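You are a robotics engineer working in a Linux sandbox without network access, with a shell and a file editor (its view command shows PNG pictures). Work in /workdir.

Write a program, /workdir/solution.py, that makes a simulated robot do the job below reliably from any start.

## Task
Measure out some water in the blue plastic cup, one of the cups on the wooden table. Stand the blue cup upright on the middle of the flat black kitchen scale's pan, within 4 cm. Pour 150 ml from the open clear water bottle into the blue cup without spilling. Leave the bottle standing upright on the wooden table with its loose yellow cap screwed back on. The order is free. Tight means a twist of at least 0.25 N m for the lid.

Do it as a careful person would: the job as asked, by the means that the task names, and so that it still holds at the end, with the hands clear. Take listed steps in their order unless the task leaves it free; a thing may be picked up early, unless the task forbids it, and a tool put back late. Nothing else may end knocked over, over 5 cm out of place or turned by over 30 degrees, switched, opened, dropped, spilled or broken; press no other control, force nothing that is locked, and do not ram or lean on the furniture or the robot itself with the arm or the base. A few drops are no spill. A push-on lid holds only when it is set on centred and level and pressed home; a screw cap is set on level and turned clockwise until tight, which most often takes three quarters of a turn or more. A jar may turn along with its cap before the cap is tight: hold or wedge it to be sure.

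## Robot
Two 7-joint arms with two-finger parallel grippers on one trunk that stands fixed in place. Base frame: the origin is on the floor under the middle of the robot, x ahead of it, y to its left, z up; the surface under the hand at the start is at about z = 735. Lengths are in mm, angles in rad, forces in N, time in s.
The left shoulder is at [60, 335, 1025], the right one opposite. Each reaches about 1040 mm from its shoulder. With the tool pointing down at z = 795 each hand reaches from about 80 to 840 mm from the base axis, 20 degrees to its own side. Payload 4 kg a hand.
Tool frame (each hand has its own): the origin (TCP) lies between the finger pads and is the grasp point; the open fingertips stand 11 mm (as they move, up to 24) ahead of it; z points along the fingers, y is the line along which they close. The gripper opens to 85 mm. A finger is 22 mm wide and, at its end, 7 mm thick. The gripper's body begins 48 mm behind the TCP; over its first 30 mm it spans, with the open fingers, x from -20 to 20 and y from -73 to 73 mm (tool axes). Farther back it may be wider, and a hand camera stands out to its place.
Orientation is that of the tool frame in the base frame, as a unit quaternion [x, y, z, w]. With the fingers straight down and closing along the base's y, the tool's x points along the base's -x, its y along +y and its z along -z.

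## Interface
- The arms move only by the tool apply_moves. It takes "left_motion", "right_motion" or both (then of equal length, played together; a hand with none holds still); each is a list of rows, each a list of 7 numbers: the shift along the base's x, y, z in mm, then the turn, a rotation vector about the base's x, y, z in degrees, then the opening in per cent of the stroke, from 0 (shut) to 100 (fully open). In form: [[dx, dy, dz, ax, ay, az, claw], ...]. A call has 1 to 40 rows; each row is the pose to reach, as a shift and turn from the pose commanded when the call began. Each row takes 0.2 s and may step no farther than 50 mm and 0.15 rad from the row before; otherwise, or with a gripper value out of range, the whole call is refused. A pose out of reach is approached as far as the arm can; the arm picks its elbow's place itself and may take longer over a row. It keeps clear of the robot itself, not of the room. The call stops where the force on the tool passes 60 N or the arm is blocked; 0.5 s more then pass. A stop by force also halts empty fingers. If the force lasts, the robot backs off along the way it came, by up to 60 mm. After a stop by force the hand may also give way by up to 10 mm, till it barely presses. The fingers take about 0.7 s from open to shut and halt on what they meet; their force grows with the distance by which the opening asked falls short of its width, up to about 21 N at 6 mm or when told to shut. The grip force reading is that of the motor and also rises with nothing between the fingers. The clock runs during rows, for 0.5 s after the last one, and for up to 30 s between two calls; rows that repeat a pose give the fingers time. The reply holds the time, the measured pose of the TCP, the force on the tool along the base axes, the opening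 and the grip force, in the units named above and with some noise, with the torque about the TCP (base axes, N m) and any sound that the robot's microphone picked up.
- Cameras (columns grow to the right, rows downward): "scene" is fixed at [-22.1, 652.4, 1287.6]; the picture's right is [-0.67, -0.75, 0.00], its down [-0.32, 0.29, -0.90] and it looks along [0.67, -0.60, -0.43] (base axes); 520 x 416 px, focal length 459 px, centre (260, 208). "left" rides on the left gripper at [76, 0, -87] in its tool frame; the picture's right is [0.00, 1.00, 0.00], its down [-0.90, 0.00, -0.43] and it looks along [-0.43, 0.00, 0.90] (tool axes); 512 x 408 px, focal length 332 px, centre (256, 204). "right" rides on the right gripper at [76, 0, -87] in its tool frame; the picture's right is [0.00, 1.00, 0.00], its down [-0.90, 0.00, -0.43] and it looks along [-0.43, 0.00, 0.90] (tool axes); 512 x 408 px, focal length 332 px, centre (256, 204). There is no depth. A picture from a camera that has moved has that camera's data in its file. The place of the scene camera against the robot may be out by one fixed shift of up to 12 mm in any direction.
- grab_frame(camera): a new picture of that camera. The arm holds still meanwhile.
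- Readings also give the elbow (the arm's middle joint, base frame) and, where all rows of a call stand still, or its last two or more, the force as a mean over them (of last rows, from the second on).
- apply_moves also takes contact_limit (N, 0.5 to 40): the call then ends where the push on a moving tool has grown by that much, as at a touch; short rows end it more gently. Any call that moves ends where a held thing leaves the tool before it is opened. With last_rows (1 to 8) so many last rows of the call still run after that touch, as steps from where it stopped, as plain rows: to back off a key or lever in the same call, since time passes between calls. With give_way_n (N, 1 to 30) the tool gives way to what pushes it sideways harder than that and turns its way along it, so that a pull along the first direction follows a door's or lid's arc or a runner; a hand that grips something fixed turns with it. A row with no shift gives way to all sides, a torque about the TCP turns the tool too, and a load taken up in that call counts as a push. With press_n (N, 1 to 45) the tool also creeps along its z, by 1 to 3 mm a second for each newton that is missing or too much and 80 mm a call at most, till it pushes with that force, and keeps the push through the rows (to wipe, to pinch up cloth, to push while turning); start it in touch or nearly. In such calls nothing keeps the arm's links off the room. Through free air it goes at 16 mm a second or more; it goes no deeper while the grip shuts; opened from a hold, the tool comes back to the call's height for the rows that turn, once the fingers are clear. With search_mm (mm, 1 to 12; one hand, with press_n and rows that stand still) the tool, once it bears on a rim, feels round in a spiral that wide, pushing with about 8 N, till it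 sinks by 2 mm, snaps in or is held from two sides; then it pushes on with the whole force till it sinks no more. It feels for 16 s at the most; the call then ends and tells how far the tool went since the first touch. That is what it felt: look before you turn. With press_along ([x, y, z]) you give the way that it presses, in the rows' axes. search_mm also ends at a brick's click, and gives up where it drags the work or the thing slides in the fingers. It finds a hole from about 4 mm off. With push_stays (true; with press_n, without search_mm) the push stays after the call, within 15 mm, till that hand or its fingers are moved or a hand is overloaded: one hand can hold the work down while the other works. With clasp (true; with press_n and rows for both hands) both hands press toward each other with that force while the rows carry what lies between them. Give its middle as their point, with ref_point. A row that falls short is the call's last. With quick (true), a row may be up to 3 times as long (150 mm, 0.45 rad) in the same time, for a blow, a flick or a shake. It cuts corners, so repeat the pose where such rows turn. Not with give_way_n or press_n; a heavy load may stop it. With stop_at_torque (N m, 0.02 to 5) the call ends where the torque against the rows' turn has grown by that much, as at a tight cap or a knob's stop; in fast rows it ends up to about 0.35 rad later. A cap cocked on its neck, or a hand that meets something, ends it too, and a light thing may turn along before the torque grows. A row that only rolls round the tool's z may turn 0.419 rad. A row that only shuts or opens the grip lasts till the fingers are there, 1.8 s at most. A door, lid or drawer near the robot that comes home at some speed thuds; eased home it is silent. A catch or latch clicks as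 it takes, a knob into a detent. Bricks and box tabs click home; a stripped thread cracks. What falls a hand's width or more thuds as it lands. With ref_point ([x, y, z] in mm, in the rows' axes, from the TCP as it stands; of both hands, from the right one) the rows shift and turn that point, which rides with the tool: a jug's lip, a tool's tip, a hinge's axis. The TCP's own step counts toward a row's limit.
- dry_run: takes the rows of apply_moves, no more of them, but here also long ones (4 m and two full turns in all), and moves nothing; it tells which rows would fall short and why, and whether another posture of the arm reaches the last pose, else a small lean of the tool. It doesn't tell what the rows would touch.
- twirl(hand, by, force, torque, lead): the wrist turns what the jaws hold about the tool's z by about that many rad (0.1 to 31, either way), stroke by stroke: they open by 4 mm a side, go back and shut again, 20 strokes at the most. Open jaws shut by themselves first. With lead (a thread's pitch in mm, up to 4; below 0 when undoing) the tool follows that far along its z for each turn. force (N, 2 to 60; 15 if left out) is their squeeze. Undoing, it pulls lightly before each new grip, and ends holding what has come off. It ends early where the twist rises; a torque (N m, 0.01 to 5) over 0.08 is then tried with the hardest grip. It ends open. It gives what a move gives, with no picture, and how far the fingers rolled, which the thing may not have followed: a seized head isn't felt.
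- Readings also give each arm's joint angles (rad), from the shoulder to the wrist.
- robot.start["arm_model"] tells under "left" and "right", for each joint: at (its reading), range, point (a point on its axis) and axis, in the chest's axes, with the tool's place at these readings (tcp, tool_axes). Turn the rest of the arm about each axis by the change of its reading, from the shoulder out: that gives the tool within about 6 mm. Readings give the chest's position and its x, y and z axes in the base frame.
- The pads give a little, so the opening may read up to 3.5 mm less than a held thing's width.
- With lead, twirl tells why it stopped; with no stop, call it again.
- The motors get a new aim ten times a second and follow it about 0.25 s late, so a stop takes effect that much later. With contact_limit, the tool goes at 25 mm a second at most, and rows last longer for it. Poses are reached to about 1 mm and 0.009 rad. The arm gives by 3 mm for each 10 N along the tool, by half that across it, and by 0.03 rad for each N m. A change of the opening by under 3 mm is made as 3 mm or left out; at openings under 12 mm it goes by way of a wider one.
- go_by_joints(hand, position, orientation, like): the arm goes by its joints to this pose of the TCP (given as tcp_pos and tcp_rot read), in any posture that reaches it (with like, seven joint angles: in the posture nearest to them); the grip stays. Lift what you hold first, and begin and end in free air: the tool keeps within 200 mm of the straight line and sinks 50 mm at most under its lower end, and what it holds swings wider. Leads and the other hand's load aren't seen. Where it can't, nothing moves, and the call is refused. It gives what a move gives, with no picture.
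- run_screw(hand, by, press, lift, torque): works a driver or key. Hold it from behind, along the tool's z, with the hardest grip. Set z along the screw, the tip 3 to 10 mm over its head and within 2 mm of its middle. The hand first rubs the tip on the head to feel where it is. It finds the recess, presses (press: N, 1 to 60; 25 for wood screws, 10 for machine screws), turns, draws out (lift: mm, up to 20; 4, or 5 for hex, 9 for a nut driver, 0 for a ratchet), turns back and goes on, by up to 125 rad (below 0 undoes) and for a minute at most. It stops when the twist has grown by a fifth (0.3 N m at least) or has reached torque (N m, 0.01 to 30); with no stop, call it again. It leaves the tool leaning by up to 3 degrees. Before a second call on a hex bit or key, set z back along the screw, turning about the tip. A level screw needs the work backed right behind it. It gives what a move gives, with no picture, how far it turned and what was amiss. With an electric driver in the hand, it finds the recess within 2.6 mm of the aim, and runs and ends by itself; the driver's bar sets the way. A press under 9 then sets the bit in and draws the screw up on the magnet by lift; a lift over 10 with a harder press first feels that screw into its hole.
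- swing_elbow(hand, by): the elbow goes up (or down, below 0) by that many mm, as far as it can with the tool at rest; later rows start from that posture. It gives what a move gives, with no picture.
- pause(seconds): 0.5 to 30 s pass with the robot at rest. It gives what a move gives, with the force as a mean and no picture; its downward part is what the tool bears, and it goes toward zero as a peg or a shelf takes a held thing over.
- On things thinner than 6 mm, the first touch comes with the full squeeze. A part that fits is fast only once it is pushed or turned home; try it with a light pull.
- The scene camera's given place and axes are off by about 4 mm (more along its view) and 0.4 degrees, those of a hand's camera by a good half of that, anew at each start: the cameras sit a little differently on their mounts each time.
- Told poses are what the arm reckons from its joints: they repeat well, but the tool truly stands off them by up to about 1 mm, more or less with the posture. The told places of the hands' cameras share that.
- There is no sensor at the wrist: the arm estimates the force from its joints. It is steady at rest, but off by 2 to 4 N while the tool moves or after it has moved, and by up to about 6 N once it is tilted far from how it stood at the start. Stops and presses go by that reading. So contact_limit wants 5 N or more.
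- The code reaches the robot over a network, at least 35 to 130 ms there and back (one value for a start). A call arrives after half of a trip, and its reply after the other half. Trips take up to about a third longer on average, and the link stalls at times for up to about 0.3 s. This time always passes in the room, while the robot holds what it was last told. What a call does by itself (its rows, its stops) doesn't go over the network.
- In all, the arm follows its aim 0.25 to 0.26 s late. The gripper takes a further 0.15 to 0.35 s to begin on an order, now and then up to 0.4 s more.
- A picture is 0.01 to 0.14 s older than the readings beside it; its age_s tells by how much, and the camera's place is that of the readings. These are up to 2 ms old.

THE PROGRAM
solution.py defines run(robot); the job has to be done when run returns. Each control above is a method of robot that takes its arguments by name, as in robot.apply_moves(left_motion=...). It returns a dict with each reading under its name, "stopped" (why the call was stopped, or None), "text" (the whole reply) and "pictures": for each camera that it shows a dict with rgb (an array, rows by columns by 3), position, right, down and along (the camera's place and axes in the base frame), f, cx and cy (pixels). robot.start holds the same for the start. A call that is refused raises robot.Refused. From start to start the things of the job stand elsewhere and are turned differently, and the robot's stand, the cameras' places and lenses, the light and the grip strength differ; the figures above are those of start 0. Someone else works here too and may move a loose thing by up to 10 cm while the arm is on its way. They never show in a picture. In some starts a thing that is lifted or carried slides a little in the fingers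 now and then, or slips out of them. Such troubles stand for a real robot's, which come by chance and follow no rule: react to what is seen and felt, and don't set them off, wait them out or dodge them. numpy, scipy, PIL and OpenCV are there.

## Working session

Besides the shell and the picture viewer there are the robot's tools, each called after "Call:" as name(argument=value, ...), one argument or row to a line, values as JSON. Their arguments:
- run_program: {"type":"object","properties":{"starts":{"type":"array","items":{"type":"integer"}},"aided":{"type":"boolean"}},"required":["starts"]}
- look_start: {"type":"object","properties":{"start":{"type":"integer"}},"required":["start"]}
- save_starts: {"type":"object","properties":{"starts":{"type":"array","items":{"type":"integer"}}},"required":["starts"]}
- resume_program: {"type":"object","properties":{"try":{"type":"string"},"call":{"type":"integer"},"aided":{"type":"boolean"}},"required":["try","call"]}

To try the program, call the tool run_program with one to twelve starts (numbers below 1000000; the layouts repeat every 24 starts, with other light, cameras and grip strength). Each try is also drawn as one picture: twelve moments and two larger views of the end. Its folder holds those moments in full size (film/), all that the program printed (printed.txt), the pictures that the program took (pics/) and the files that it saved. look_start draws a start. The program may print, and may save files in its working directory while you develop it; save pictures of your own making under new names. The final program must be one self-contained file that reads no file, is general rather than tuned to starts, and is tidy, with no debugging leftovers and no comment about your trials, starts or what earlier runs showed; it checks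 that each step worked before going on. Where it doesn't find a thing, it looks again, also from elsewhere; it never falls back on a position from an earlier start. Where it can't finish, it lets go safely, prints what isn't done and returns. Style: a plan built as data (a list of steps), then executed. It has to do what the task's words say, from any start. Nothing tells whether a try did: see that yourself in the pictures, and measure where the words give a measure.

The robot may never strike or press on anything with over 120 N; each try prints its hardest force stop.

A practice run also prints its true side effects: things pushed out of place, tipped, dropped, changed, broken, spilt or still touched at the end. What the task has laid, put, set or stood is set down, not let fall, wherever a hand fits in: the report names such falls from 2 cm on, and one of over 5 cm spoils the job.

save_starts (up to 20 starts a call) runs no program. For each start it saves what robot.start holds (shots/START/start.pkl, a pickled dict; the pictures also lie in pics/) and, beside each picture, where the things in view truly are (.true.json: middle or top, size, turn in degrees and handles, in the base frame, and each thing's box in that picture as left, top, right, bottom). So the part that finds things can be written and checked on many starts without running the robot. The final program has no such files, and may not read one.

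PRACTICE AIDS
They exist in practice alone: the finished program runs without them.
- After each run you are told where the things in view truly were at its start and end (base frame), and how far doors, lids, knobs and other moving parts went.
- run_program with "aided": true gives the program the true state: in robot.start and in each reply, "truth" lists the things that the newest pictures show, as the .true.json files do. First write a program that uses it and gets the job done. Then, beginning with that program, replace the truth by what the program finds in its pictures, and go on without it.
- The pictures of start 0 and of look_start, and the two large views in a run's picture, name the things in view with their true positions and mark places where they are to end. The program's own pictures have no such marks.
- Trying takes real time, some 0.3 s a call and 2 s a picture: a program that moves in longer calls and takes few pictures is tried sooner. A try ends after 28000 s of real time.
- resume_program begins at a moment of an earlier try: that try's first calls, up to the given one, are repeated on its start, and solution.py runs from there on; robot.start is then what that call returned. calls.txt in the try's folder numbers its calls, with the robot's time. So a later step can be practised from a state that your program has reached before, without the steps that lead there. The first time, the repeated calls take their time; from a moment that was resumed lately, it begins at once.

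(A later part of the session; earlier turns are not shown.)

View /workdir/dev/m0.png

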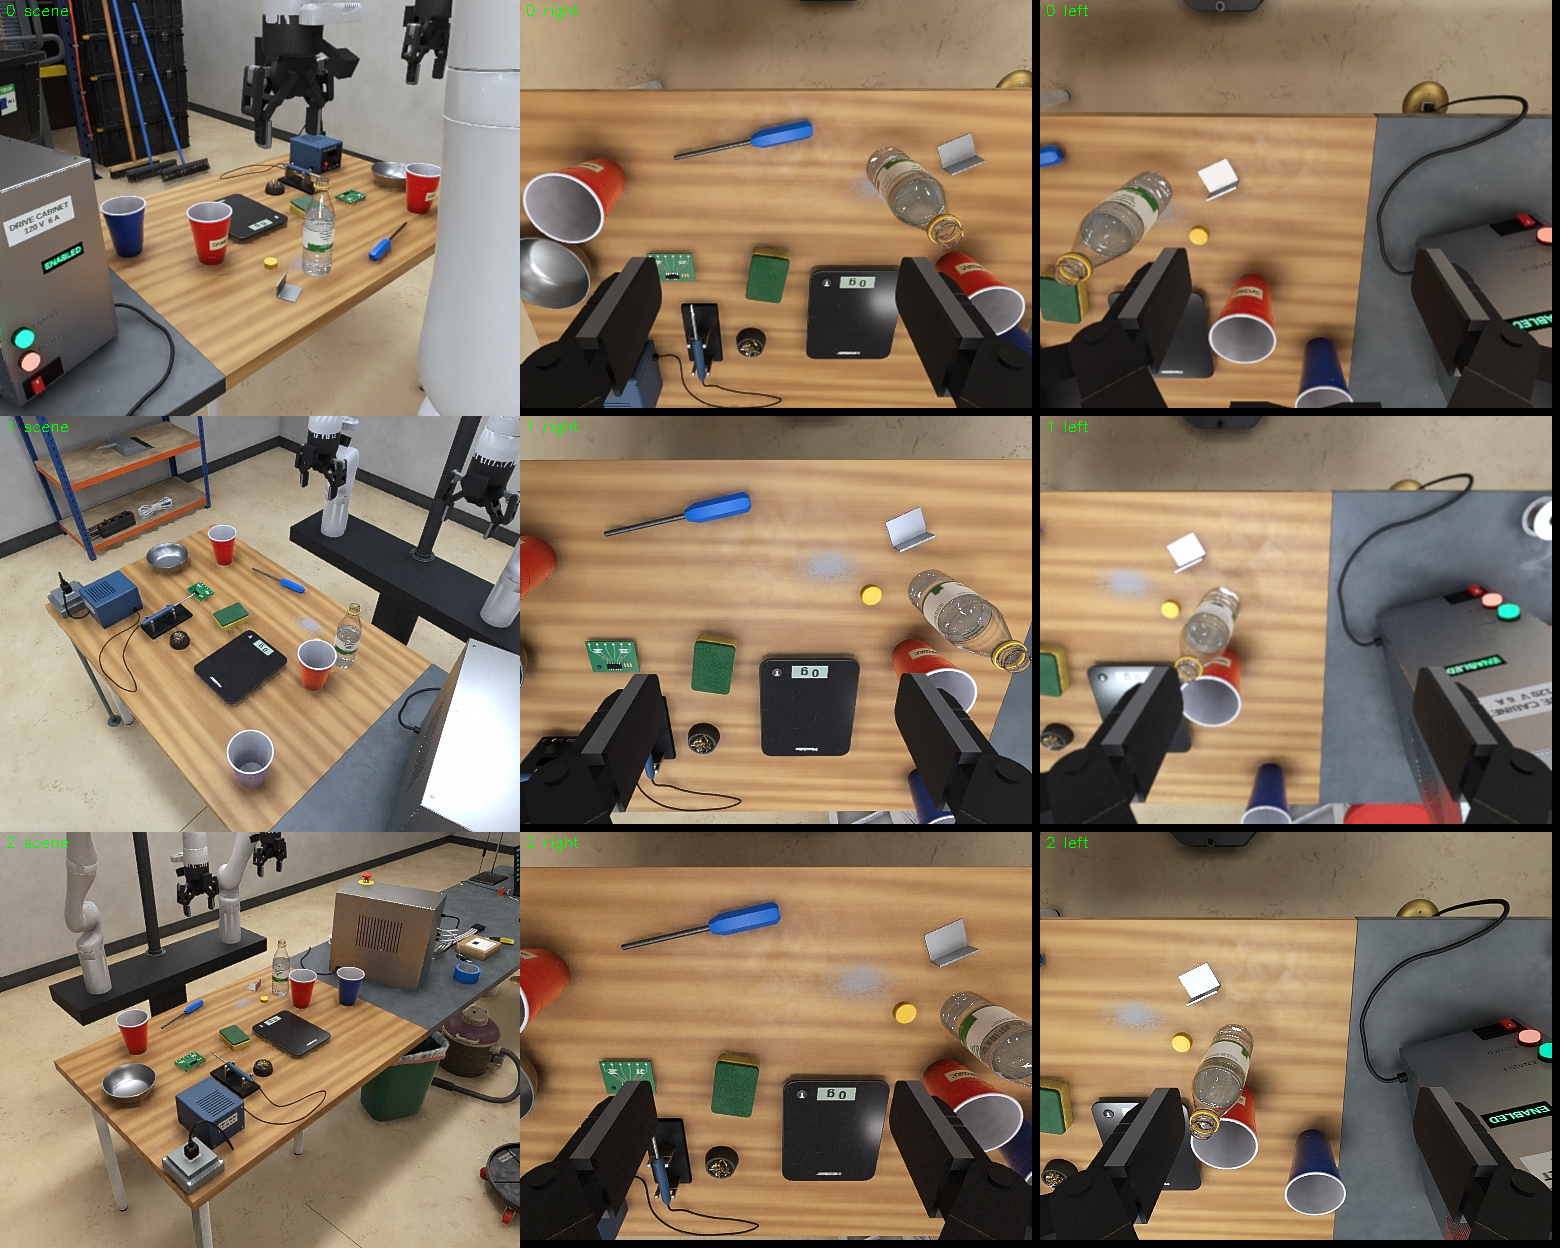

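View /workdir/dev/m1.png

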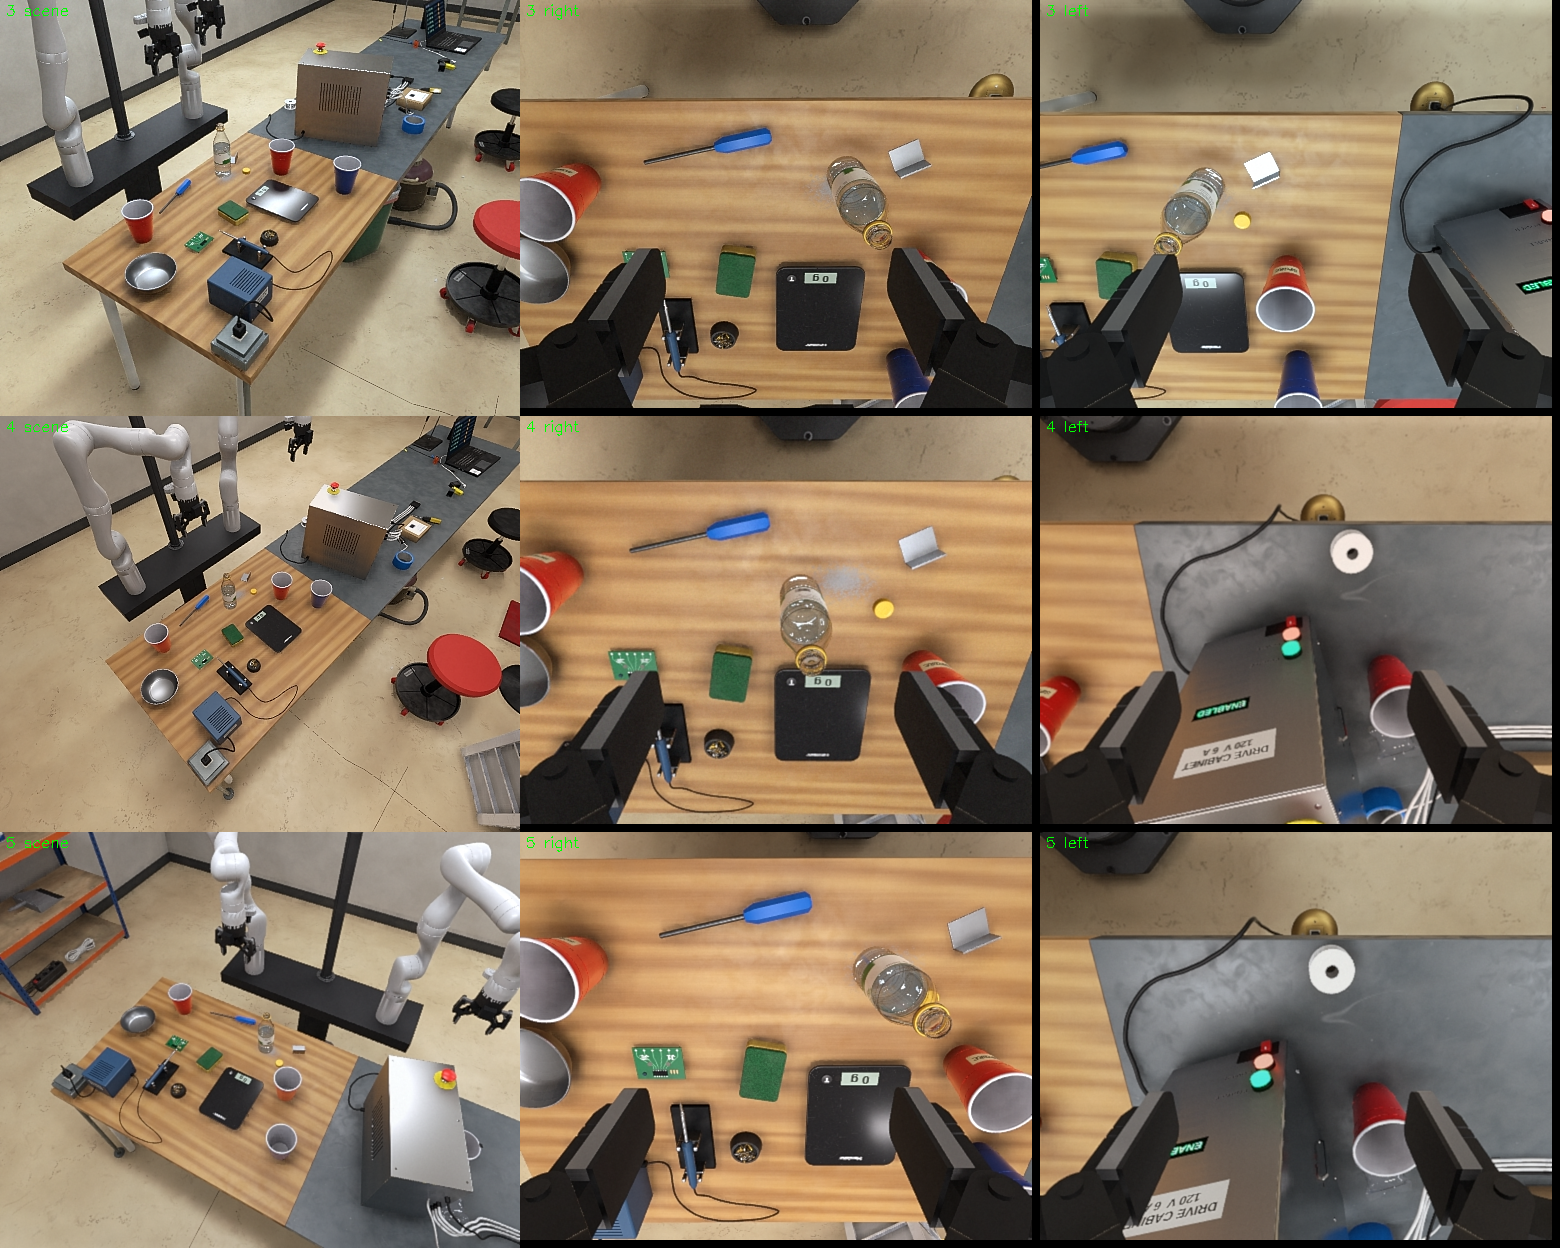

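View /workdir/dev/m6.png

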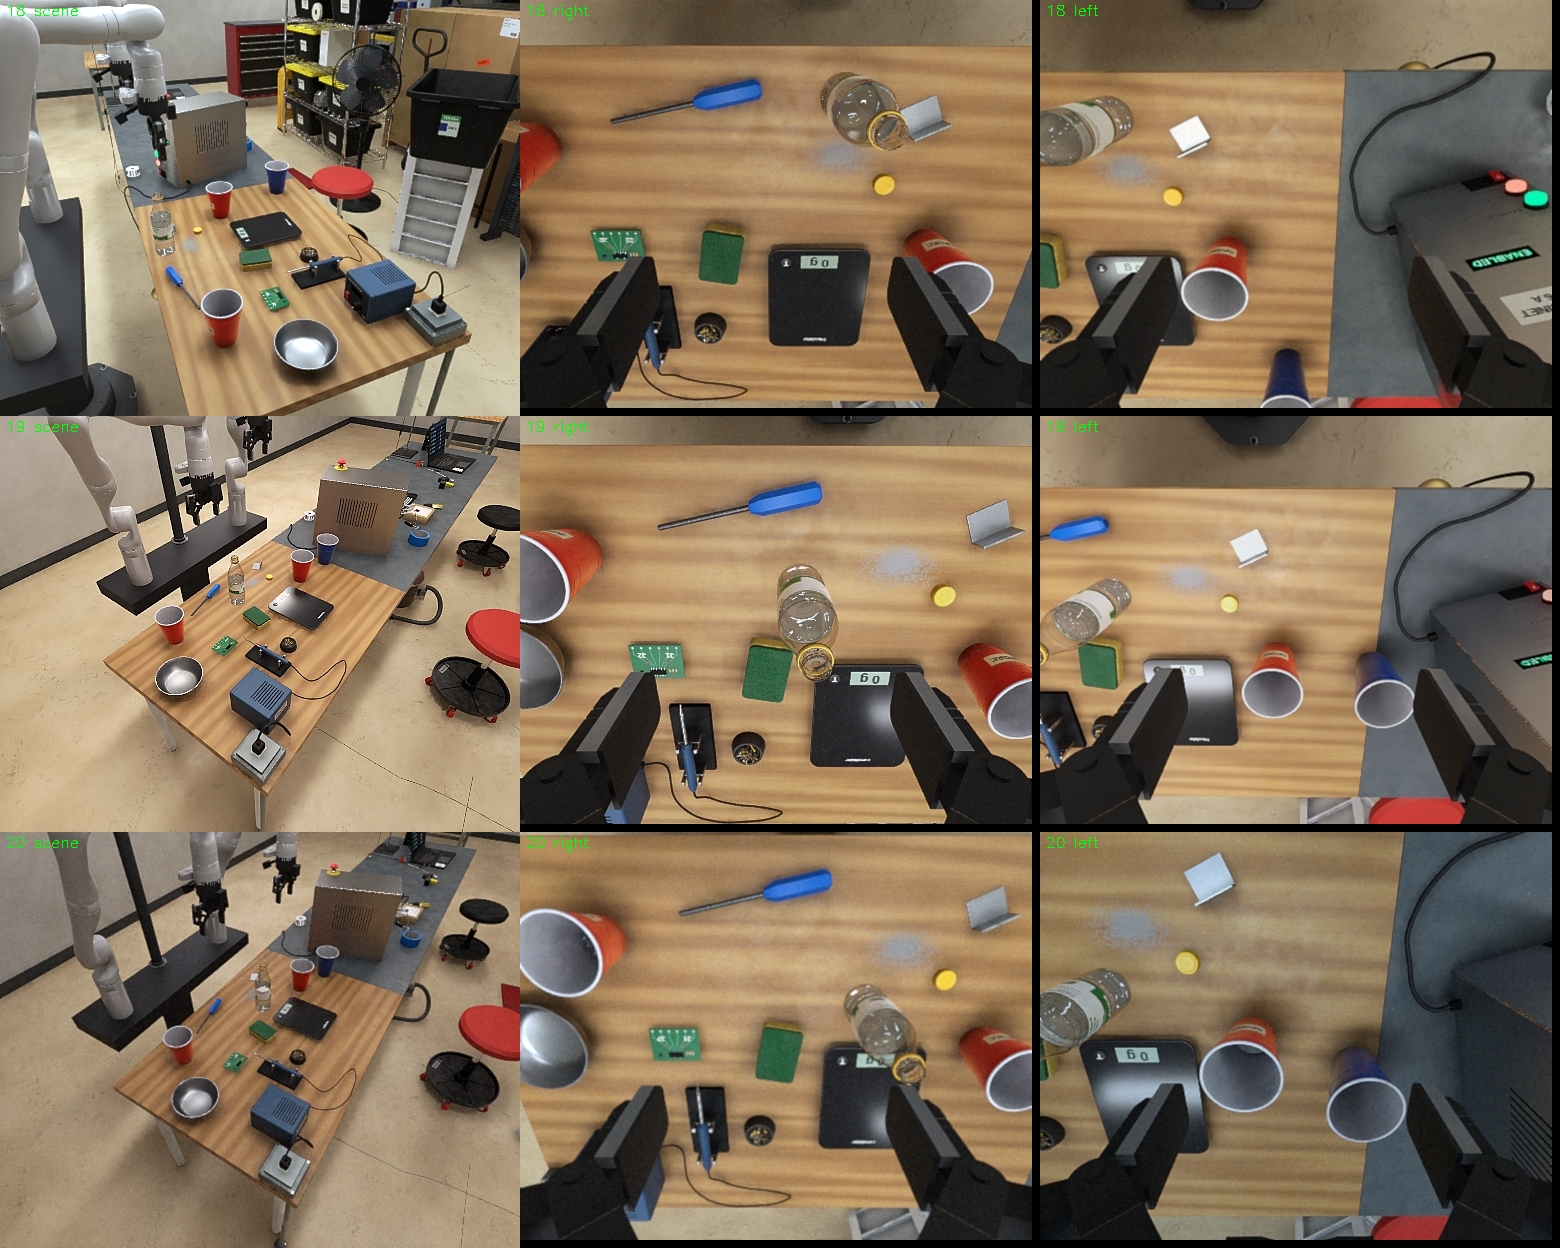

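View /workdir/dev/m7.png

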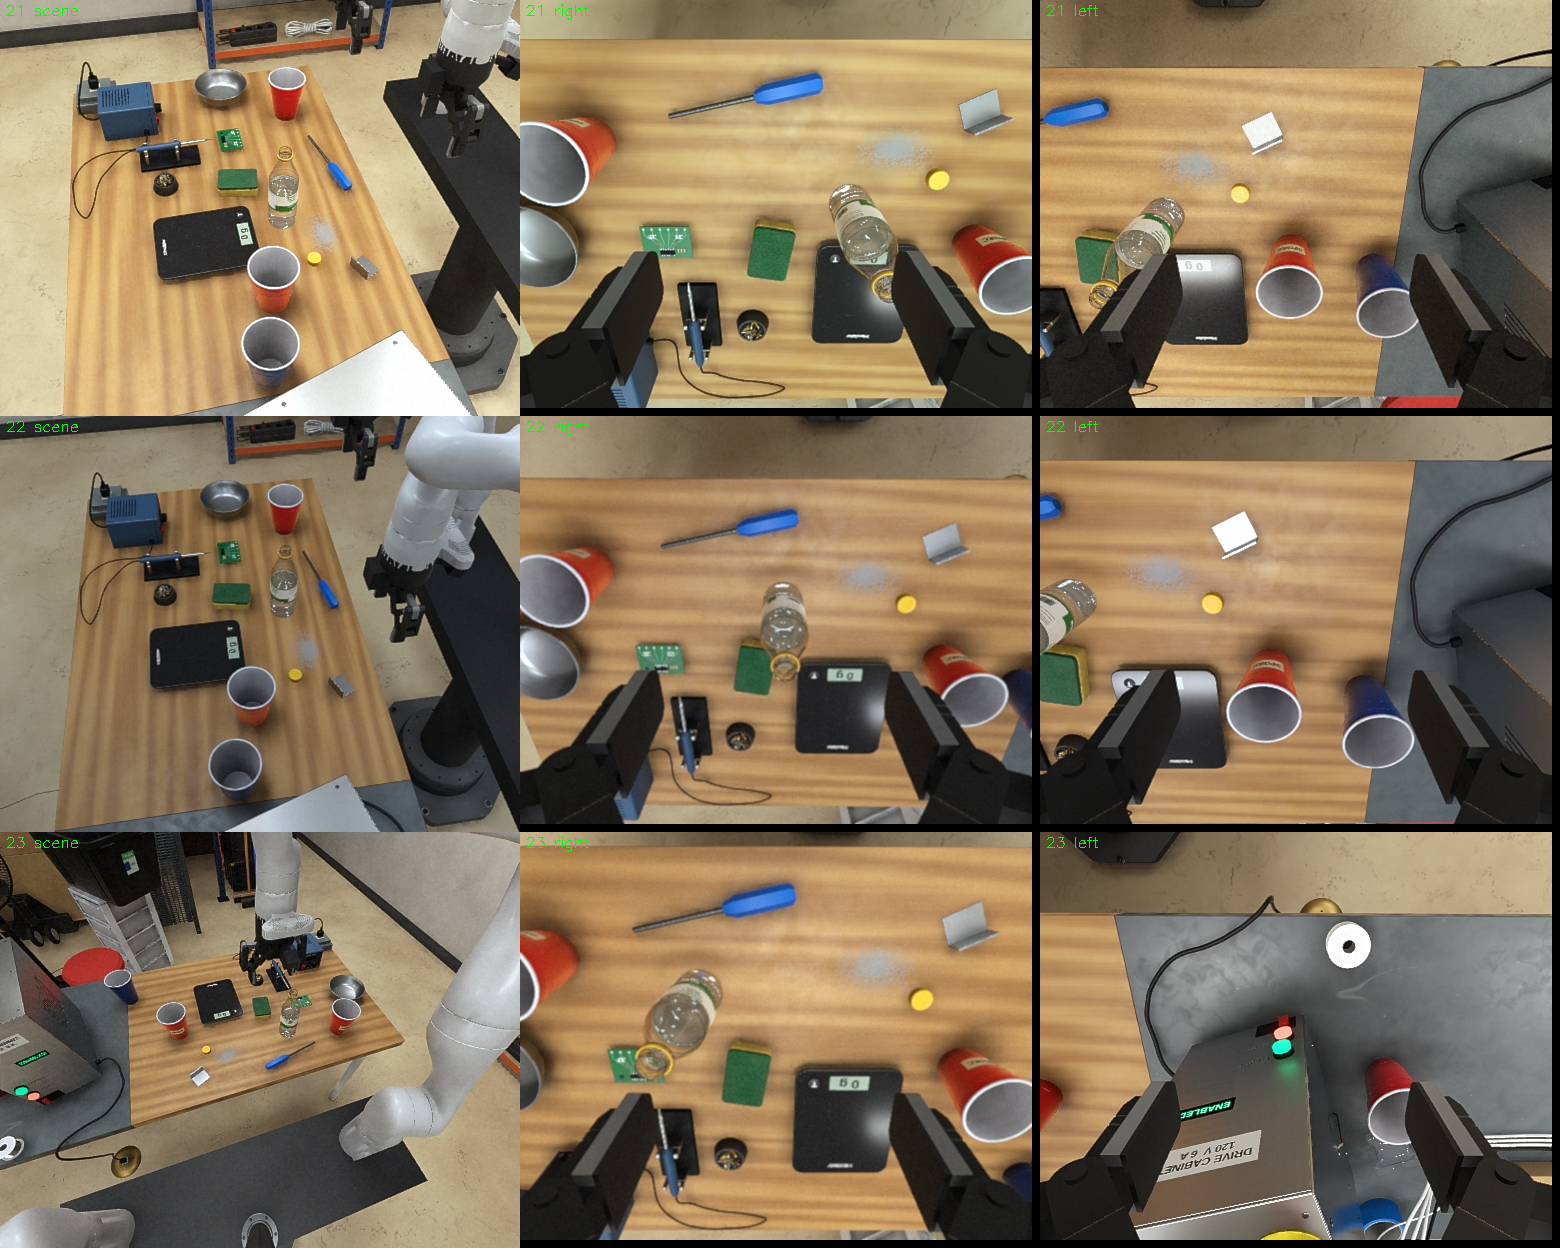

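```bash
cd /workdir; cat > dev/base.py <<'E'
import numpy as np, cv2, time, pickle
from scipy.spatial.transform import Rotation as Rot

def tool_axes(heading, lean, camera_far=False, spin=0.0):
    """lean: degrees from straight down toward heading"""
    r = Rot.from_euler('z', heading, degrees=True) * Rot.from_euler('y', 180 - lean, degrees=True)
    return r * Rot.from_euler('z', spin + (180 if camera_far else 0), degrees=True)

class Bot:
    def __init__(s, robot):
        s.r = robot; s.last = robot.start; s.claw = {h: min(100, s.last[h+'_finger_gap']/0.85) for h in ('left','right')}; s.n=0
    def pos(s,h): return np.array(s.last[h+'_tcp_pos'],float)
    def rot(s,h): return Rot.from_quat(s.last[h+'_tcp_rot'])
    def call(s,name,**k):
        t=time.time()
        out=getattr(s.r,name)(**k)
        if 'left_tcp_pos' in out: s.last=out
        return out
    def move(s,h,pos=None,rot=None,claw=None,step=35,turn=0.12,**k):
        p0,r0=s.pos(h),s.rot(h)
        pos=p0 if pos is None else np.array(pos,float); rot=r0 if rot is None else rot
        if claw is not None: s.claw[h]=claw
        d=pos-p0; w=(rot*r0.inv()).as_rotvec()
        n=int(max(1,np.ceil(np.linalg.norm(d)/step),np.ceil(np.linalg.norm(w)/turn)))
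        while n>0:
            m=min(n,40)
            rows=[[*(d*i/n),*np.degrees(w*i/n),s.claw[h]] for i in range(1,m+1)]
            out=s.call('apply_moves',**{h+'_motion':[[float(x) for x in r] for r in rows]},**k)
            d=d*(1-m/n); w=w*(1-m/n); n-=m
            if out['stopped']: print('STOP',out['stopped']); break
        print(h,'t',out['t'],'->',np.round(pos),'err',np.round(s.pos(h)-pos,1),round(np.degrees((s.rot(h)*rot.inv()).magnitude()),2),'q',out[h+'_joint angles'],'elb',out[h+'_elbow'],'F',out[h+'_force'],'gap',out[h+'_finger_gap'],out[h+'_gripper_force'])
        return out
    def snap(s,cam,name):
        out=s.call('grab_frame',camera=cam)
        p=out['pictures'][cam]
        cv2.imwrite(f'{name}.png',p['rgb'][:,:,::-1])
        pickle.dump({k:v for k,v in out.items()},open(f'{name}.pkl','wb'))
        return p
E
cat > dev/e1.py <<'E'
def run(robot):
    b=Bot(robot)
    print([a for a in dir(robot) if not a.startswith('__')])
    t=time.time(); out=b.move('right',[400,-350,1150]); print(time.time()-t, out.keys(), list(out['pictures'].keys()), type(out['pictures'])); print(out['text'])
    t=time.time(); out=b.call('grab_frame',camera='left'); print(time.time()-t, out.keys(), list(out['pictures'].keys())); print(out['text'])
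    t=time.time(); out=b.call('grab_frame',camera='left'); print(time.time()-t, out['t'])
    out=b.call('dry_run',left_motion=[[300,0,0,0,0,0,100],[600,0,0,0,0,0,100]]); print(out)
    out=b.call('pause',seconds=0.5); print(out['text'])
    print(out.get('truth'))
    b.move('left',[523,6,1100]); b.snap('left','a_bottle1')
    b.move('left',[523,6,1000]); b.snap('left','a_bottle2')
    b.move('left',[720,-10,1000]); b.snap('left','a_disp1')
    b.move('left',[720,-10,880]); b.snap('left','a_disp2')
    b.move('left',[720,-10,1000]);
    b.move('left',[620,100,1000]);
    b.move('left',[610,100,880],tool_axes(-90,0)); b.snap('left','a_cap1')
    b.move('left',[610,100,1050]);
    b.move('left',[780,200,1000],tool_axes(0,20)); b.snap('left','a_cup1')
    b.move('left',[840,230,920],tool_axes(0,25)); b.snap('left','a_cup2')
    b.move('right',[450,-300,1100],tool_axes(60,0)); 
    b.move('right',[450,-300,1100],tool_axes(180,0)); 
    b.move('right',[450,-300,1100],tool_axes(70,0,True)); 
    b.move('right',[480,-150,1000],tool_axes(70,70,True)); b.snap('right','a_side0')
    b.move('right',[480,-130,860],tool_axes(70,70,True)); b.snap('right','a_side1')
    b.snap('scene','a_scene')
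    b.move('left',[600,100,1100],tool_axes(-90,30)); b.snap('left','a_other')
E
cat dev/base.py dev/e1.py > solution.py
```

```text
(no output)
```

Call:
run_program(
  starts=[0],
  aided=true,
)

```text
start 0: the program crashed; ended at 3 s after 3 calls; force stops 0; side effects: none; picture: runs/003_start0/film.png
truly, at the start (base frame, mm): blue plastic cup middle [861.0, 275.0, 795.0], turned 162.0 degrees; kitchen scale pan top [838.0, -20.0, 753.0], turned -90.0 degrees; water bottle middle [523.0, 6.0, 841.0], turned -110.0 degrees; wooden table extension top [764.0, -160.0, 735.0], turned -90.0 degrees; round file middle [484.0, -214.0, 747.0], turned -78.0 degrees; angle bracket middle [500.0, 110.0, 750.0], turned -65.0 degrees; lid middle [600.0, 70.0, 741.0], turned -90.0 degrees
truly, at the end (base frame, mm): blue plastic cup middle [861.0, 275.0, 795.0], turned 162.0 degrees; kitchen scale pan top [838.0, -20.0, 753.0], turned -90.0 degrees; water bottle middle [523.0, 6.0, 841.0], turned -110.0 degrees; wooden table extension top [764.0, -160.0, 735.0], turned -90.0 degrees; cup marked SCREWS middle [540.0, -430.0, 795.0], turned -90.0 degrees; angle bracket middle [500.0, 110.0, 750.0], turned -65.0 degrees; round file middle [484.0, -214.0, 747.0], turned -78.0 degrees; lid middle [600.0, 70.0, 741.0], turned -90.0 degrees
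['Refused', '_answer', '_n', 'start']
right t 2.3 -> [ 400. -350. 1150.] err [0.  0.4 0. ] 0.11 q [-0.949, 0.154, -1.045, 1.438, 0.133, 1.623, 3.06] elb [87.1, -383.1, 1440.9] F [-0.7, 0.1, 1.7] gap 85.3 0.1
2.7016048431396484 dict_keys(['stopped', 'text', 't', 'left_tcp_pos', 'left_tcp_rot', 'left_force', 'left_moment', 'left_finger_gap', 'left_gripper_force', 'left_joint angles', 'left_elbow', 'right_tcp_pos', 'right_tcp_rot', 'right_force', 'right_moment', 'right_finger_gap', 'right_gripper_force', 'right_joint angles', 'right_elbow', "right joints allow a turn about the tool's z of", 'chest position', 'chest axes', 'truth', 'pictures']) [] <class 'dict'>
t: 2.3
left_tcp_pos: [397.9, 229.3, 1112.8]
left_tcp_rot: [0.003, 1.0, 0.0, 0.0]
left_force: [-0.3, 0.1, 0.2]
left_moment: [0.0, 0.07, -0.18]
left_finger_gap: 85.3
left_gripper_force: 0.1
left_joint angles: [-0.042, 0.11, -0.374, 1.536, 0.042, 1.504, 2.813]
left_elbow: [103.9, 338.1, 1442.9]
right_tcp_pos: [400.0, -349.6, 1150.0]
right_tcp_rot: [0.0, 1.0, 0.001, 0.001]
right_force: [-0.7, 0.1, 1.7]
right_moment: [-0.12, -0.04, -0.01]
right_finger_gap: 85.3
right_gripper_force: 0.1
right_joint angles: [-0.949, 0.154, -1.045, 1.438, 0.133, 1.623, 3.06]
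right_elbow: [87.1, -383.1, 1440.9]
right joints allow a turn about the tool's z of: [6.109, 0.0]
chest position: [0.0, 0.0, 1024.6]
chest axes: [[1.0, 0.0, 0.0], [0.0, 1.0, 0.0], [0.0, 0.0, 1.0]]
1.115999460220337 dict_keys(['stopped', 'text', 'taken', 'truth', 'pictures']) ['left']
taken
Traceback (most recent call last):
  File "solution.py", line 44, in run
    t=time.time(); out=b.call('grab_frame',camera='left'); print(time.time()-t, out['t'])
                                                                                ~~~^^^^^
KeyError: 't'
```

```bash
cd /workdir; sed -i "s/print(time.time()-t, out\['t'\])/print(time.time()-t)/" dev/e1.py; cat dev/base.py dev/e1.py > solution.py; ls runs/003_start0; cat runs/003_start0/calls.txt
```

```text
calls.txt
film
film.png
pics
printed.txt
solution.py
1 2.3 s apply_moves
2 2.5 s grab_frame
3 2.6 s grab_frame
```

Call:
run_program(
  starts=[0],
  aided=true,
)

```text
start 0: the program ran to its end; ended at 43 s after 32 calls; force stops 0; side effects: none; picture: runs/004_start0/film.png
truly, at the start (base frame, mm): blue plastic cup middle [861.0, 275.0, 795.0], turned 162.0 degrees; kitchen scale pan top [838.0, -20.0, 753.0], turned -90.0 degrees; water bottle middle [523.0, 6.0, 841.0], turned -110.0 degrees; wooden table extension top [764.0, -160.0, 735.0], turned -90.0 degrees; round file middle [484.0, -214.0, 747.0], turned -78.0 degrees; angle bracket middle [500.0, 110.0, 750.0], turned -65.0 degrees; lid middle [600.0, 70.0, 741.0], turned -90.0 degrees
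truly, at the end (base frame, mm): blue plastic cup middle [861.0, 275.0, 795.0], turned 162.0 degrees; kitchen scale pan top [838.0, -20.0, 753.0], turned -90.0 degrees; water bottle middle [523.0, 6.0, 841.0], turned -110.0 degrees; wooden table extension top [764.0, -160.0, 735.0], turned -90.0 degrees; round file middle [484.0, -214.0, 747.0], turned -78.0 degrees; cup marked SPARE middle [710.0, 150.0, 795.0], turned -90.0 degrees; lid middle [600.0, 70.0, 741.0], turned -90.0 degrees; sponge middle [720.0, -180.0, 751.0]; angle bracket middle [500.0, 110.0, 750.0], turned -65.0 degrees; kitchen scale tare button middle [734.0, -75.0, 754.0], slid to -0.0 (shut 0.0, open 2.0); cup marked SCREWS middle [540.0, -430.0, 795.0], turned -90.0 degrees; kitchen scale middle [820.0, -20.0, 744.0], turned -90.0 degrees; circuit board middle [710.0, -350.0, 741.0], turned -90.0 degrees; drive cabinet middle [757.0, 563.0, 905.0], turned -73.0 degrees; brass wool tip cleaner middle [890.0, -215.0, 750.0], turned -90.0 degrees; iron rest middle [870.0, -310.0, 763.0], turned -90.0 degrees
truly, parts that move: kitchen scale tare button slides from 0 (shut) to 2 (open) mm: -0 at the start, -0 to -0 on the way, -0 at the end
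5.8, 230.0, 1350.8] F [0.4, 0.5, 0.5] gap 85.3 0.1
left t 9.4 -> [ 720.  -10. 1000.] err [-69.4   5.9   0. ] 0.28 q [0.508, 1.166, -0.346, 0.033, 0.339, 1.941, 2.625] elb [400.0, 147.9, 1193.0] F [-0.8, -0.5, 1.6] gap 85.3 0.1
left t 15.4 -> [720. -10. 880.] err [-48.7   5.   78.3] 0.62 q [0.501, 1.227, -0.145, 0.021, 0.15, 1.881, 2.642] elb [410.0, 144.9, 1166.9] F [-1.5, 0.3, 1.8] gap 85.3 0.1
left t 16.7 -> [ 720.  -10. 1000.] err [-48.4   5.6 -40.3] 0.23 q [0.499, 1.225, -0.147, 0.021, 0.148, 1.883, 2.644] elb [410.1, 146.0, 1168.1] F [-0.7, 0.6, 0.8] gap 85.3 0.0
left t 18.5 -> [ 620.  100. 1000.] err [-0.5  0.4  0.4] 0.16 q [0.309, 0.763, -0.197, 0.885, 0.136, 1.491, 2.686] elb [338.1, 247.0, 1329.9] F [-2.0, 1.1, 0.5] gap 85.3 0.0
left t 21.7 -> [610. 100. 880.] err [ 4.1  2.1 43.9] 34.47 q [-0.009, 1.433, -2.019, 1.063, 1.672, 2.019, 3.051] elb [476.0, 347.9, 1088.9] F [0.7, -0.1, 0.2] gap 85.3 0.1
left t 22.7 -> [ 610.  100. 1050.] err [   1.4    0.6 -105.1] 0.22 q [0.009, 1.403, -2.044, 1.031, 1.674, 2.053, 3.06] elb [474.0, 340.9, 1101.0] F [-0.2, 0.0, 0.1] gap 85.3 0.1
left t 25.1 -> [ 780.  200. 1000.] err [0.9 0.8 0. ] 0.32 q [-0.11, 1.218, -1.719, 0.735, 1.646, 1.651, 2.506] elb [448.8, 385.0, 1176.1] F [-0.2, 1.2, 0.2] gap 85.3 0.0
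left t 26.4 -> [840. 230. 920.] err [-0.6 -0.3  0.3] 0.18 q [-0.164, 1.351, -1.676, 0.77, 1.744, 1.442, 2.531] elb [461.9, 409.1, 1123.0] F [-1.3, 1.0, 2.4] gap 85.3 0.0
right t 29.2 -> [ 450. -300. 1100.] err [-1.4  0.6 -1.2] 0.27 q [-0.639, 0.997, -2.077, 1.464, 0.981, 2.049, 3.061] elb [332.1, -551.1, 1258.1] F [-1.7, -1.8, -0.1] gap 85.3 0.0
right t 30.1 -> [ 450. -300. 1100.] err [-1.5  0.6 -0.8] 120.16 q [-0.641, 0.995, -2.077, 1.464, 0.979, 2.049, 3.061] elb [332.0, -551.0, 1259.0] F [-1.7, -1.7, -0.1] gap 85.3 0.0
right t 35.7 -> [ 450. -300. 1100.] err [ 0.6  0.4 -0.2] 0.38 q [-0.731, 0.396, -1.201, 1.449, 0.37, 1.546, 0.766] elb [171.1, -442.1, 1414.9] F [-1.7, -1.7, 1.2] gap 85.3 0.2
right t 38.7 -> [ 480. -150. 1000.] err [-0.8  0.6  0.4] 0.3 q [-1.112, 1.194, -1.489, 2.19, 0.106, 0.195, 1.26] elb [222.2, -683.1, 1185.8] F [2.9, 3.0, -1.0] gap 85.3 0.1
right t 40.5 -> [ 480. -130.  860.] err [ 0.  -0.6 -0.4] 0.17 q [-0.988, 1.485, -1.196, 2.215, 0.309, -0.017, 1.419] elb [281.9, -685.0, 1066.9] F [2.7, 2.7, -0.3] gap 85.3 0.1
left t 43.0 -> [ 600.  100. 1100.] err [118.   64.7 -90.6] 45.38 q [-0.325, 1.351, -2.044, 1.129, 1.585, 1.606, 3.061] elb [443.0, 474.0, 1121.9] F [-1.0, 0.4, 1.4] gap 85.3 0.1
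```

```bash
cd /workdir; head -c 5000 runs/004_start0/printed.txt | tail -c 3500 | cut -c1-600; ls runs/004_start0 runs/004_start0/pics; cat > dev/grid.py <<'E'
import sys,cv2,numpy as np
out=sys.argv[1]; cols=int(sys.argv[2]); fs=sys.argv[3:]
ims=[]
for f in fs:
    im=cv2.imread(f); o=np.zeros((416,520,3),np.uint8); im=im[:416,:520]; o[:im.shape[0],:im.shape[1]]=im
    cv2.putText(o,f.split('/')[-1][:-4],(5,15),0,0.5,(0,255,0),1); ims.append(o)
while len(ims)%cols: ims.append(np.zeros_like(ims[0]))
cv2.imwrite(out,np.vstack([np.hstack(ims[i:i+cols]) for i in range(0,len(ims),cols)]))
E
python3 dev/grid.py dev/g.png 3 runs/004_start0/a_{bottle1,bottle2,disp2,cap1,cup1,cup2,side0,side1,scene}.png
```

```text
]) ['left']
taken
1.2332355976104736
{'stopped': None, 'text': 'left hand would fall short: row 1, 2 (row 1: joint 6 at its end (1 is at the shoulder); short by 29.0 mm and 0.0 rad; no clear posture reaches the last pose from here)', 'left hand would fall short': 'row 1, 2 (row 1: joint 6 at its end (1 is at the shoulder); short by 29.0 mm and 0.0 rad; no clear posture reaches the last pose from here)', 'truth': [{'name': 'blue plastic cup', 'centre': [861.0, 275.0, 795.0], 'size': [99.0, 97.0, 120.0], 'yaw': 162.0, 'tilt': 0, 'foot_top_z': [735.0, 855.0]}, {'name': 'kitchen scale pan', 'top': [838.0, -20.0, 753.0], 'size': [146.
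t: 3.8
left_tcp_pos: [397.8, 229.2, 1112.8]
left_tcp_rot: [0.003, 1.0, 0.001, 0.0]
left_force: [-0.1, 0.3, 0.0]
left_mean force: [-0.09, 0.5, 0.21]
left_moment: [-0.03, 0.19, -0.22]
left_finger_gap: 85.3
left_gripper_force: 0.1
left_joint angles: [-0.042, 0.11, -0.374, 1.536, 0.042, 1.504, 2.813]
left_elbow: [103.9, 338.1, 1442.9]
right_tcp_pos: [400.5, -349.7, 1149.7]
right_tcp_rot: [0.0, 1.0, 0.0, 0.0]
right_force: [-0.8, 0.6, 1.9]
right_mean force: [-0.79, 0.57, 1.84]
right_moment: [-0.16, -0.07, 0.05]
right_finger_gap: 85.3
right_gripper_force: 0.1
right_joint angles: [-0.942, 0.155, -1.042, 1.438, 0.134, 1.625, 3.056]
right_elbow: [88.1, -383.1, 1440.9]
chest position: [0.0, 0.0, 1024.6]
chest axes: [[1.0, 0.0, 0.0], [0.0, 1.0, 0.0], [0.0, 0.0, 1.0]]
[{'name': 'blue plastic cup', 'centre': [861.0, 275.0, 795.0], 'size': [99.0, 97.0, 120.0], 'yaw': 162.0, 'tilt': 0, 'foot_top_z': [735.0, 855.0]}, {'name': 'kitchen scale pan', 'top': [838.0, -20.0, 753.0], 'size': [146.0, 140.0], 'yaw': -90.0}, {'name': 'water bottle', 'centre': [523.0, 6.0, 841.0], 'size': [64.0, 64.0, 213.0], 'yaw': -110.0, 'tilt': 0, 'foot_top_z': [735.0, 948.0]}, {'name': 'wooden table extension', 'top': [764.0, -160.0, 735.0], 'size': [980.0, 700.0], 'yaw': -90.0}, {'name': 'cup marked SCREWS', 'centre': [540.0, -430.0, 795.0], 'size': [99.0, 97.0, 120.0], 'yaw': -90.0,
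left t 6.1 -> [ 523.    6. 1100.] err [ 0.   0.  -0.5] 0.28 q [0.459, 0.686, -0.414, 0.745, 0.262, 1.751, 2.407] elb [300.1, 218.2, 1352.0] F [-1.0, 0.4, 0.4] gap 85.3 0.0
left t 7.
runs/004_start0:
a_bottle1.pkl
a_bottle1.png
a_bottle2.pkl
a_bottle2.png
a_cap1.pkl
a_cap1.png
a_cup1.pkl
a_cup1.png
a_cup2.pkl
a_cup2.png
a_disp1.pkl
a_disp1.png
a_disp2.pkl
a_disp2.png
a_other.pkl
a_other.png
a_scene.pkl
a_scene.png
a_side0.pkl
a_side0.png
a_side1.pkl
a_side1.png
calls.txt
film
film.png
pics
printed.txt
solution.py

runs/004_start0/pics:
000_left.json
000_left.png
000_right.json
000_right.png
000_scene.json
000_scene.png
002_left.json
002_left.png
003_left.json
003_left.png
008_left.json
008_left.png
010_left.json
010_left.png
012_left.json
012_left.png
015_left.json
015_left.png
020_left.json
020_left.png
023_left.json
023_left.png
025_left.json
025_left.png
032_right.json
032_right.png
034_right.json
034_right.png
035_scene.json
035_scene.png
037_left.json
037_left.png
```

View /workdir/dev/g.png

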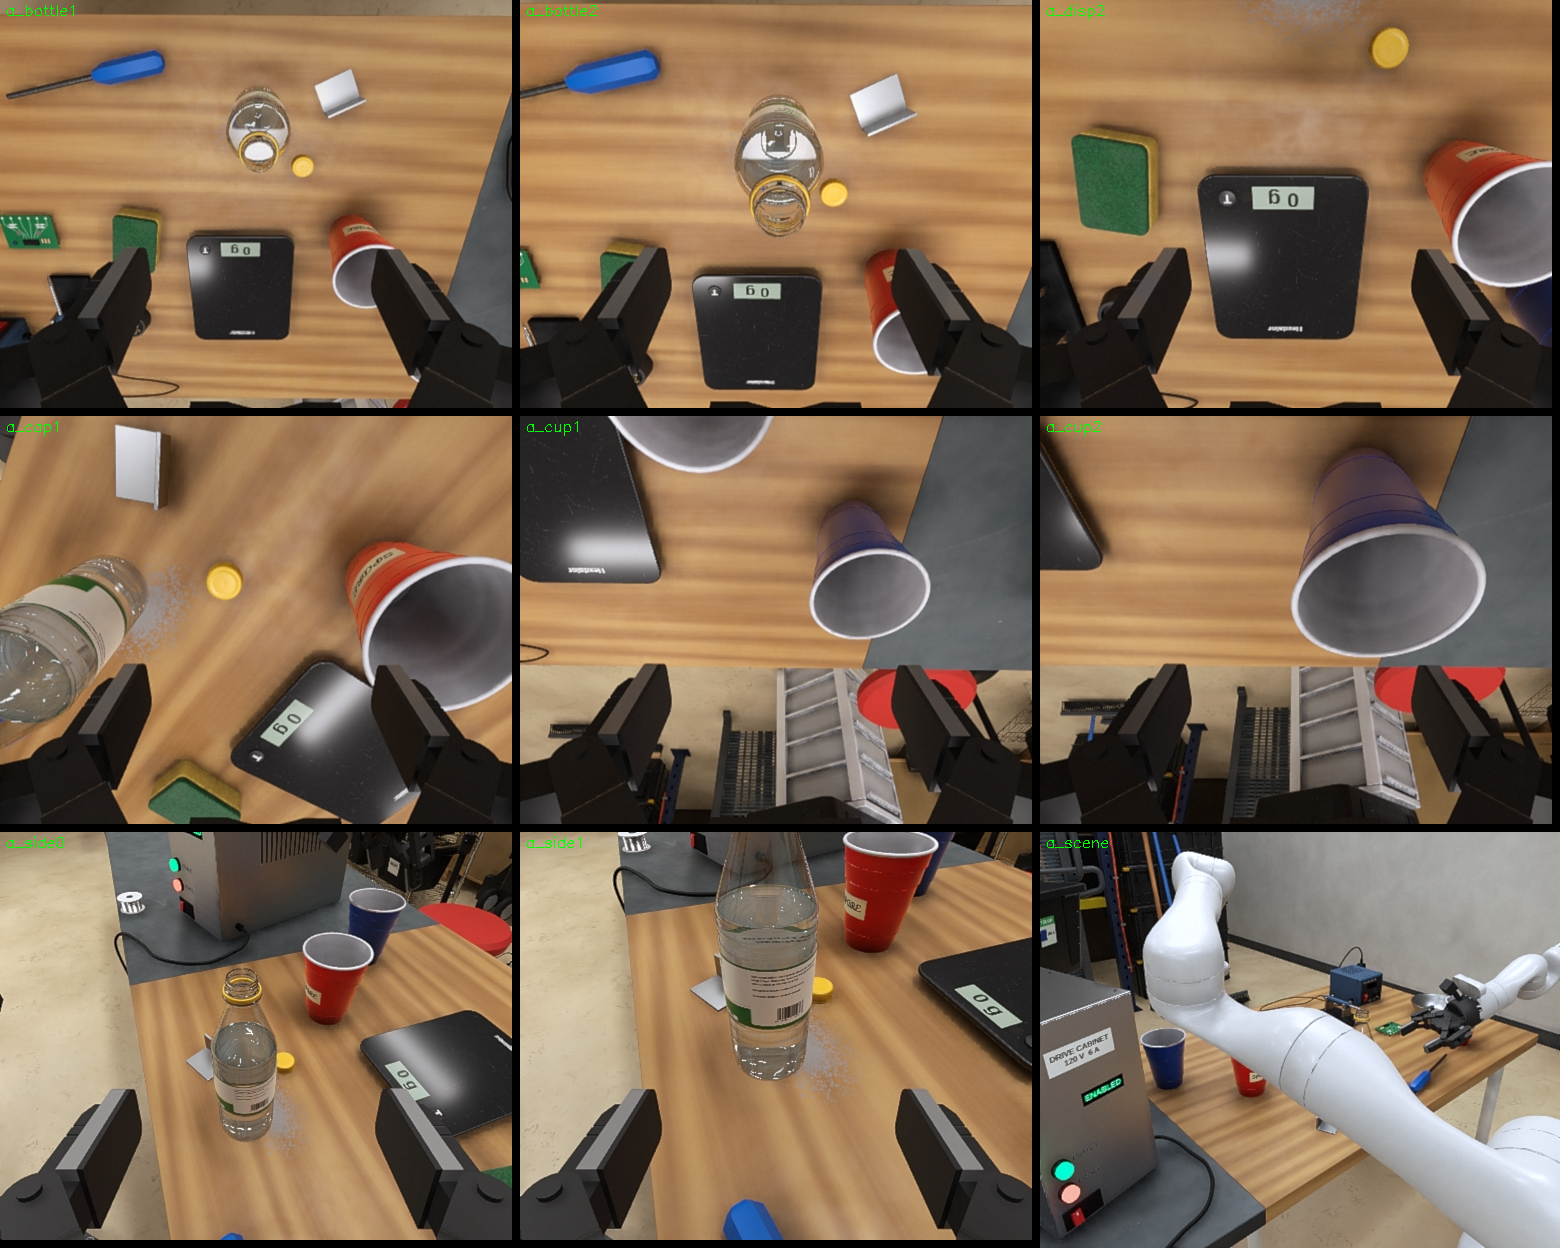

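```bash
cd /workdir; cat > dev/z.py <<'E'
import cv2,numpy as np,pickle
R='runs/004_start0/'
def crop(n,x0,y0,x1,y1,k):
    im=cv2.imread(R+n+'.png')[y0:y1,x0:x1]; return cv2.resize(im,None,fx=k,fy=k,interpolation=cv2.INTER_CUBIC)
def proj(p,X):
    d=np.asarray(X,float)-p['position']; z=d@p['along']
    return np.stack([p['cx']+p['f']*(d@p['right'])/z,p['cy']+p['f']*(d@p['down'])/z],-1)
ims=[]
for n,cam,box in [('a_side0','right',(190,125,300,315)),('a_bottle2','left',(205,80,315,270)),('a_side1','right',(160,0,340,260))]:
    p=pickle.load(open(R+n+'.pkl','rb'))['pictures'][cam]
    k=800/(box[3]-box[1]); im=crop(n,*box,k)
    a=np.linspace(0,2*np.pi,24)
    for h,r,c in [(213,13,(0,0,255)),(198,16,(255,0,0)),(125,32,(0,255,0)),(0,28,(0,255,0))]:
        uv=proj(p,np.stack([523+r*np.cos(a),6+r*np.sin(a),735+h+0*a],1))
        for u in uv: cv2.circle(im,tuple(int(x) for x in (u-box[:2])*k),2,c,-1)
    ims.append(im[:800])
cv2.imwrite('dev/g.png',np.hstack(ims))
E
python3 dev/z.py; grep -E "^(left|right) t" runs/004_start0/printed.txt | head -4
```

```text
right t 2.3 -> [ 400. -350. 1150.] err [ 0.6 -0.1 -0.2] 0.0 q [-0.948, 0.155, -1.044, 1.438, 0.133, 1.623, 3.058] elb [88.1, -383.1, 1440.9] F [-0.8, 0.5, 1.9] gap 85.3 0.1
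left t 6.1 -> [ 523.    6. 1100.] err [ 0.   0.  -0.5] 0.28 q [0.459, 0.686, -0.414, 0.745, 0.262, 1.751, 2.407] elb [300.1, 218.2, 1352.0] F [-1.0, 0.4, 0.4] gap 85.3 0.0
left t 7.4 -> [ 523.    6. 1000.] err [ 0.  -0.2  0.3] 0.34 q [0.41, 0.689, -0.422, 1.066, 0.267, 1.435, 2.365] elb [305.8, 230.0, 1350.8] F [0.4, 0.5, 0.5] gap 85.3 0.1
left t 9.4 -> [ 720.  -10. 1000.] err [-69.4   5.9   0. ] 0.28 q [0.508, 1.166, -0.346, 0.033, 0.339, 1.941, 2.625] elb [400.0, 147.9, 1193.0] F [-0.8, -0.5, 1.6] gap 85.3 0.1
```

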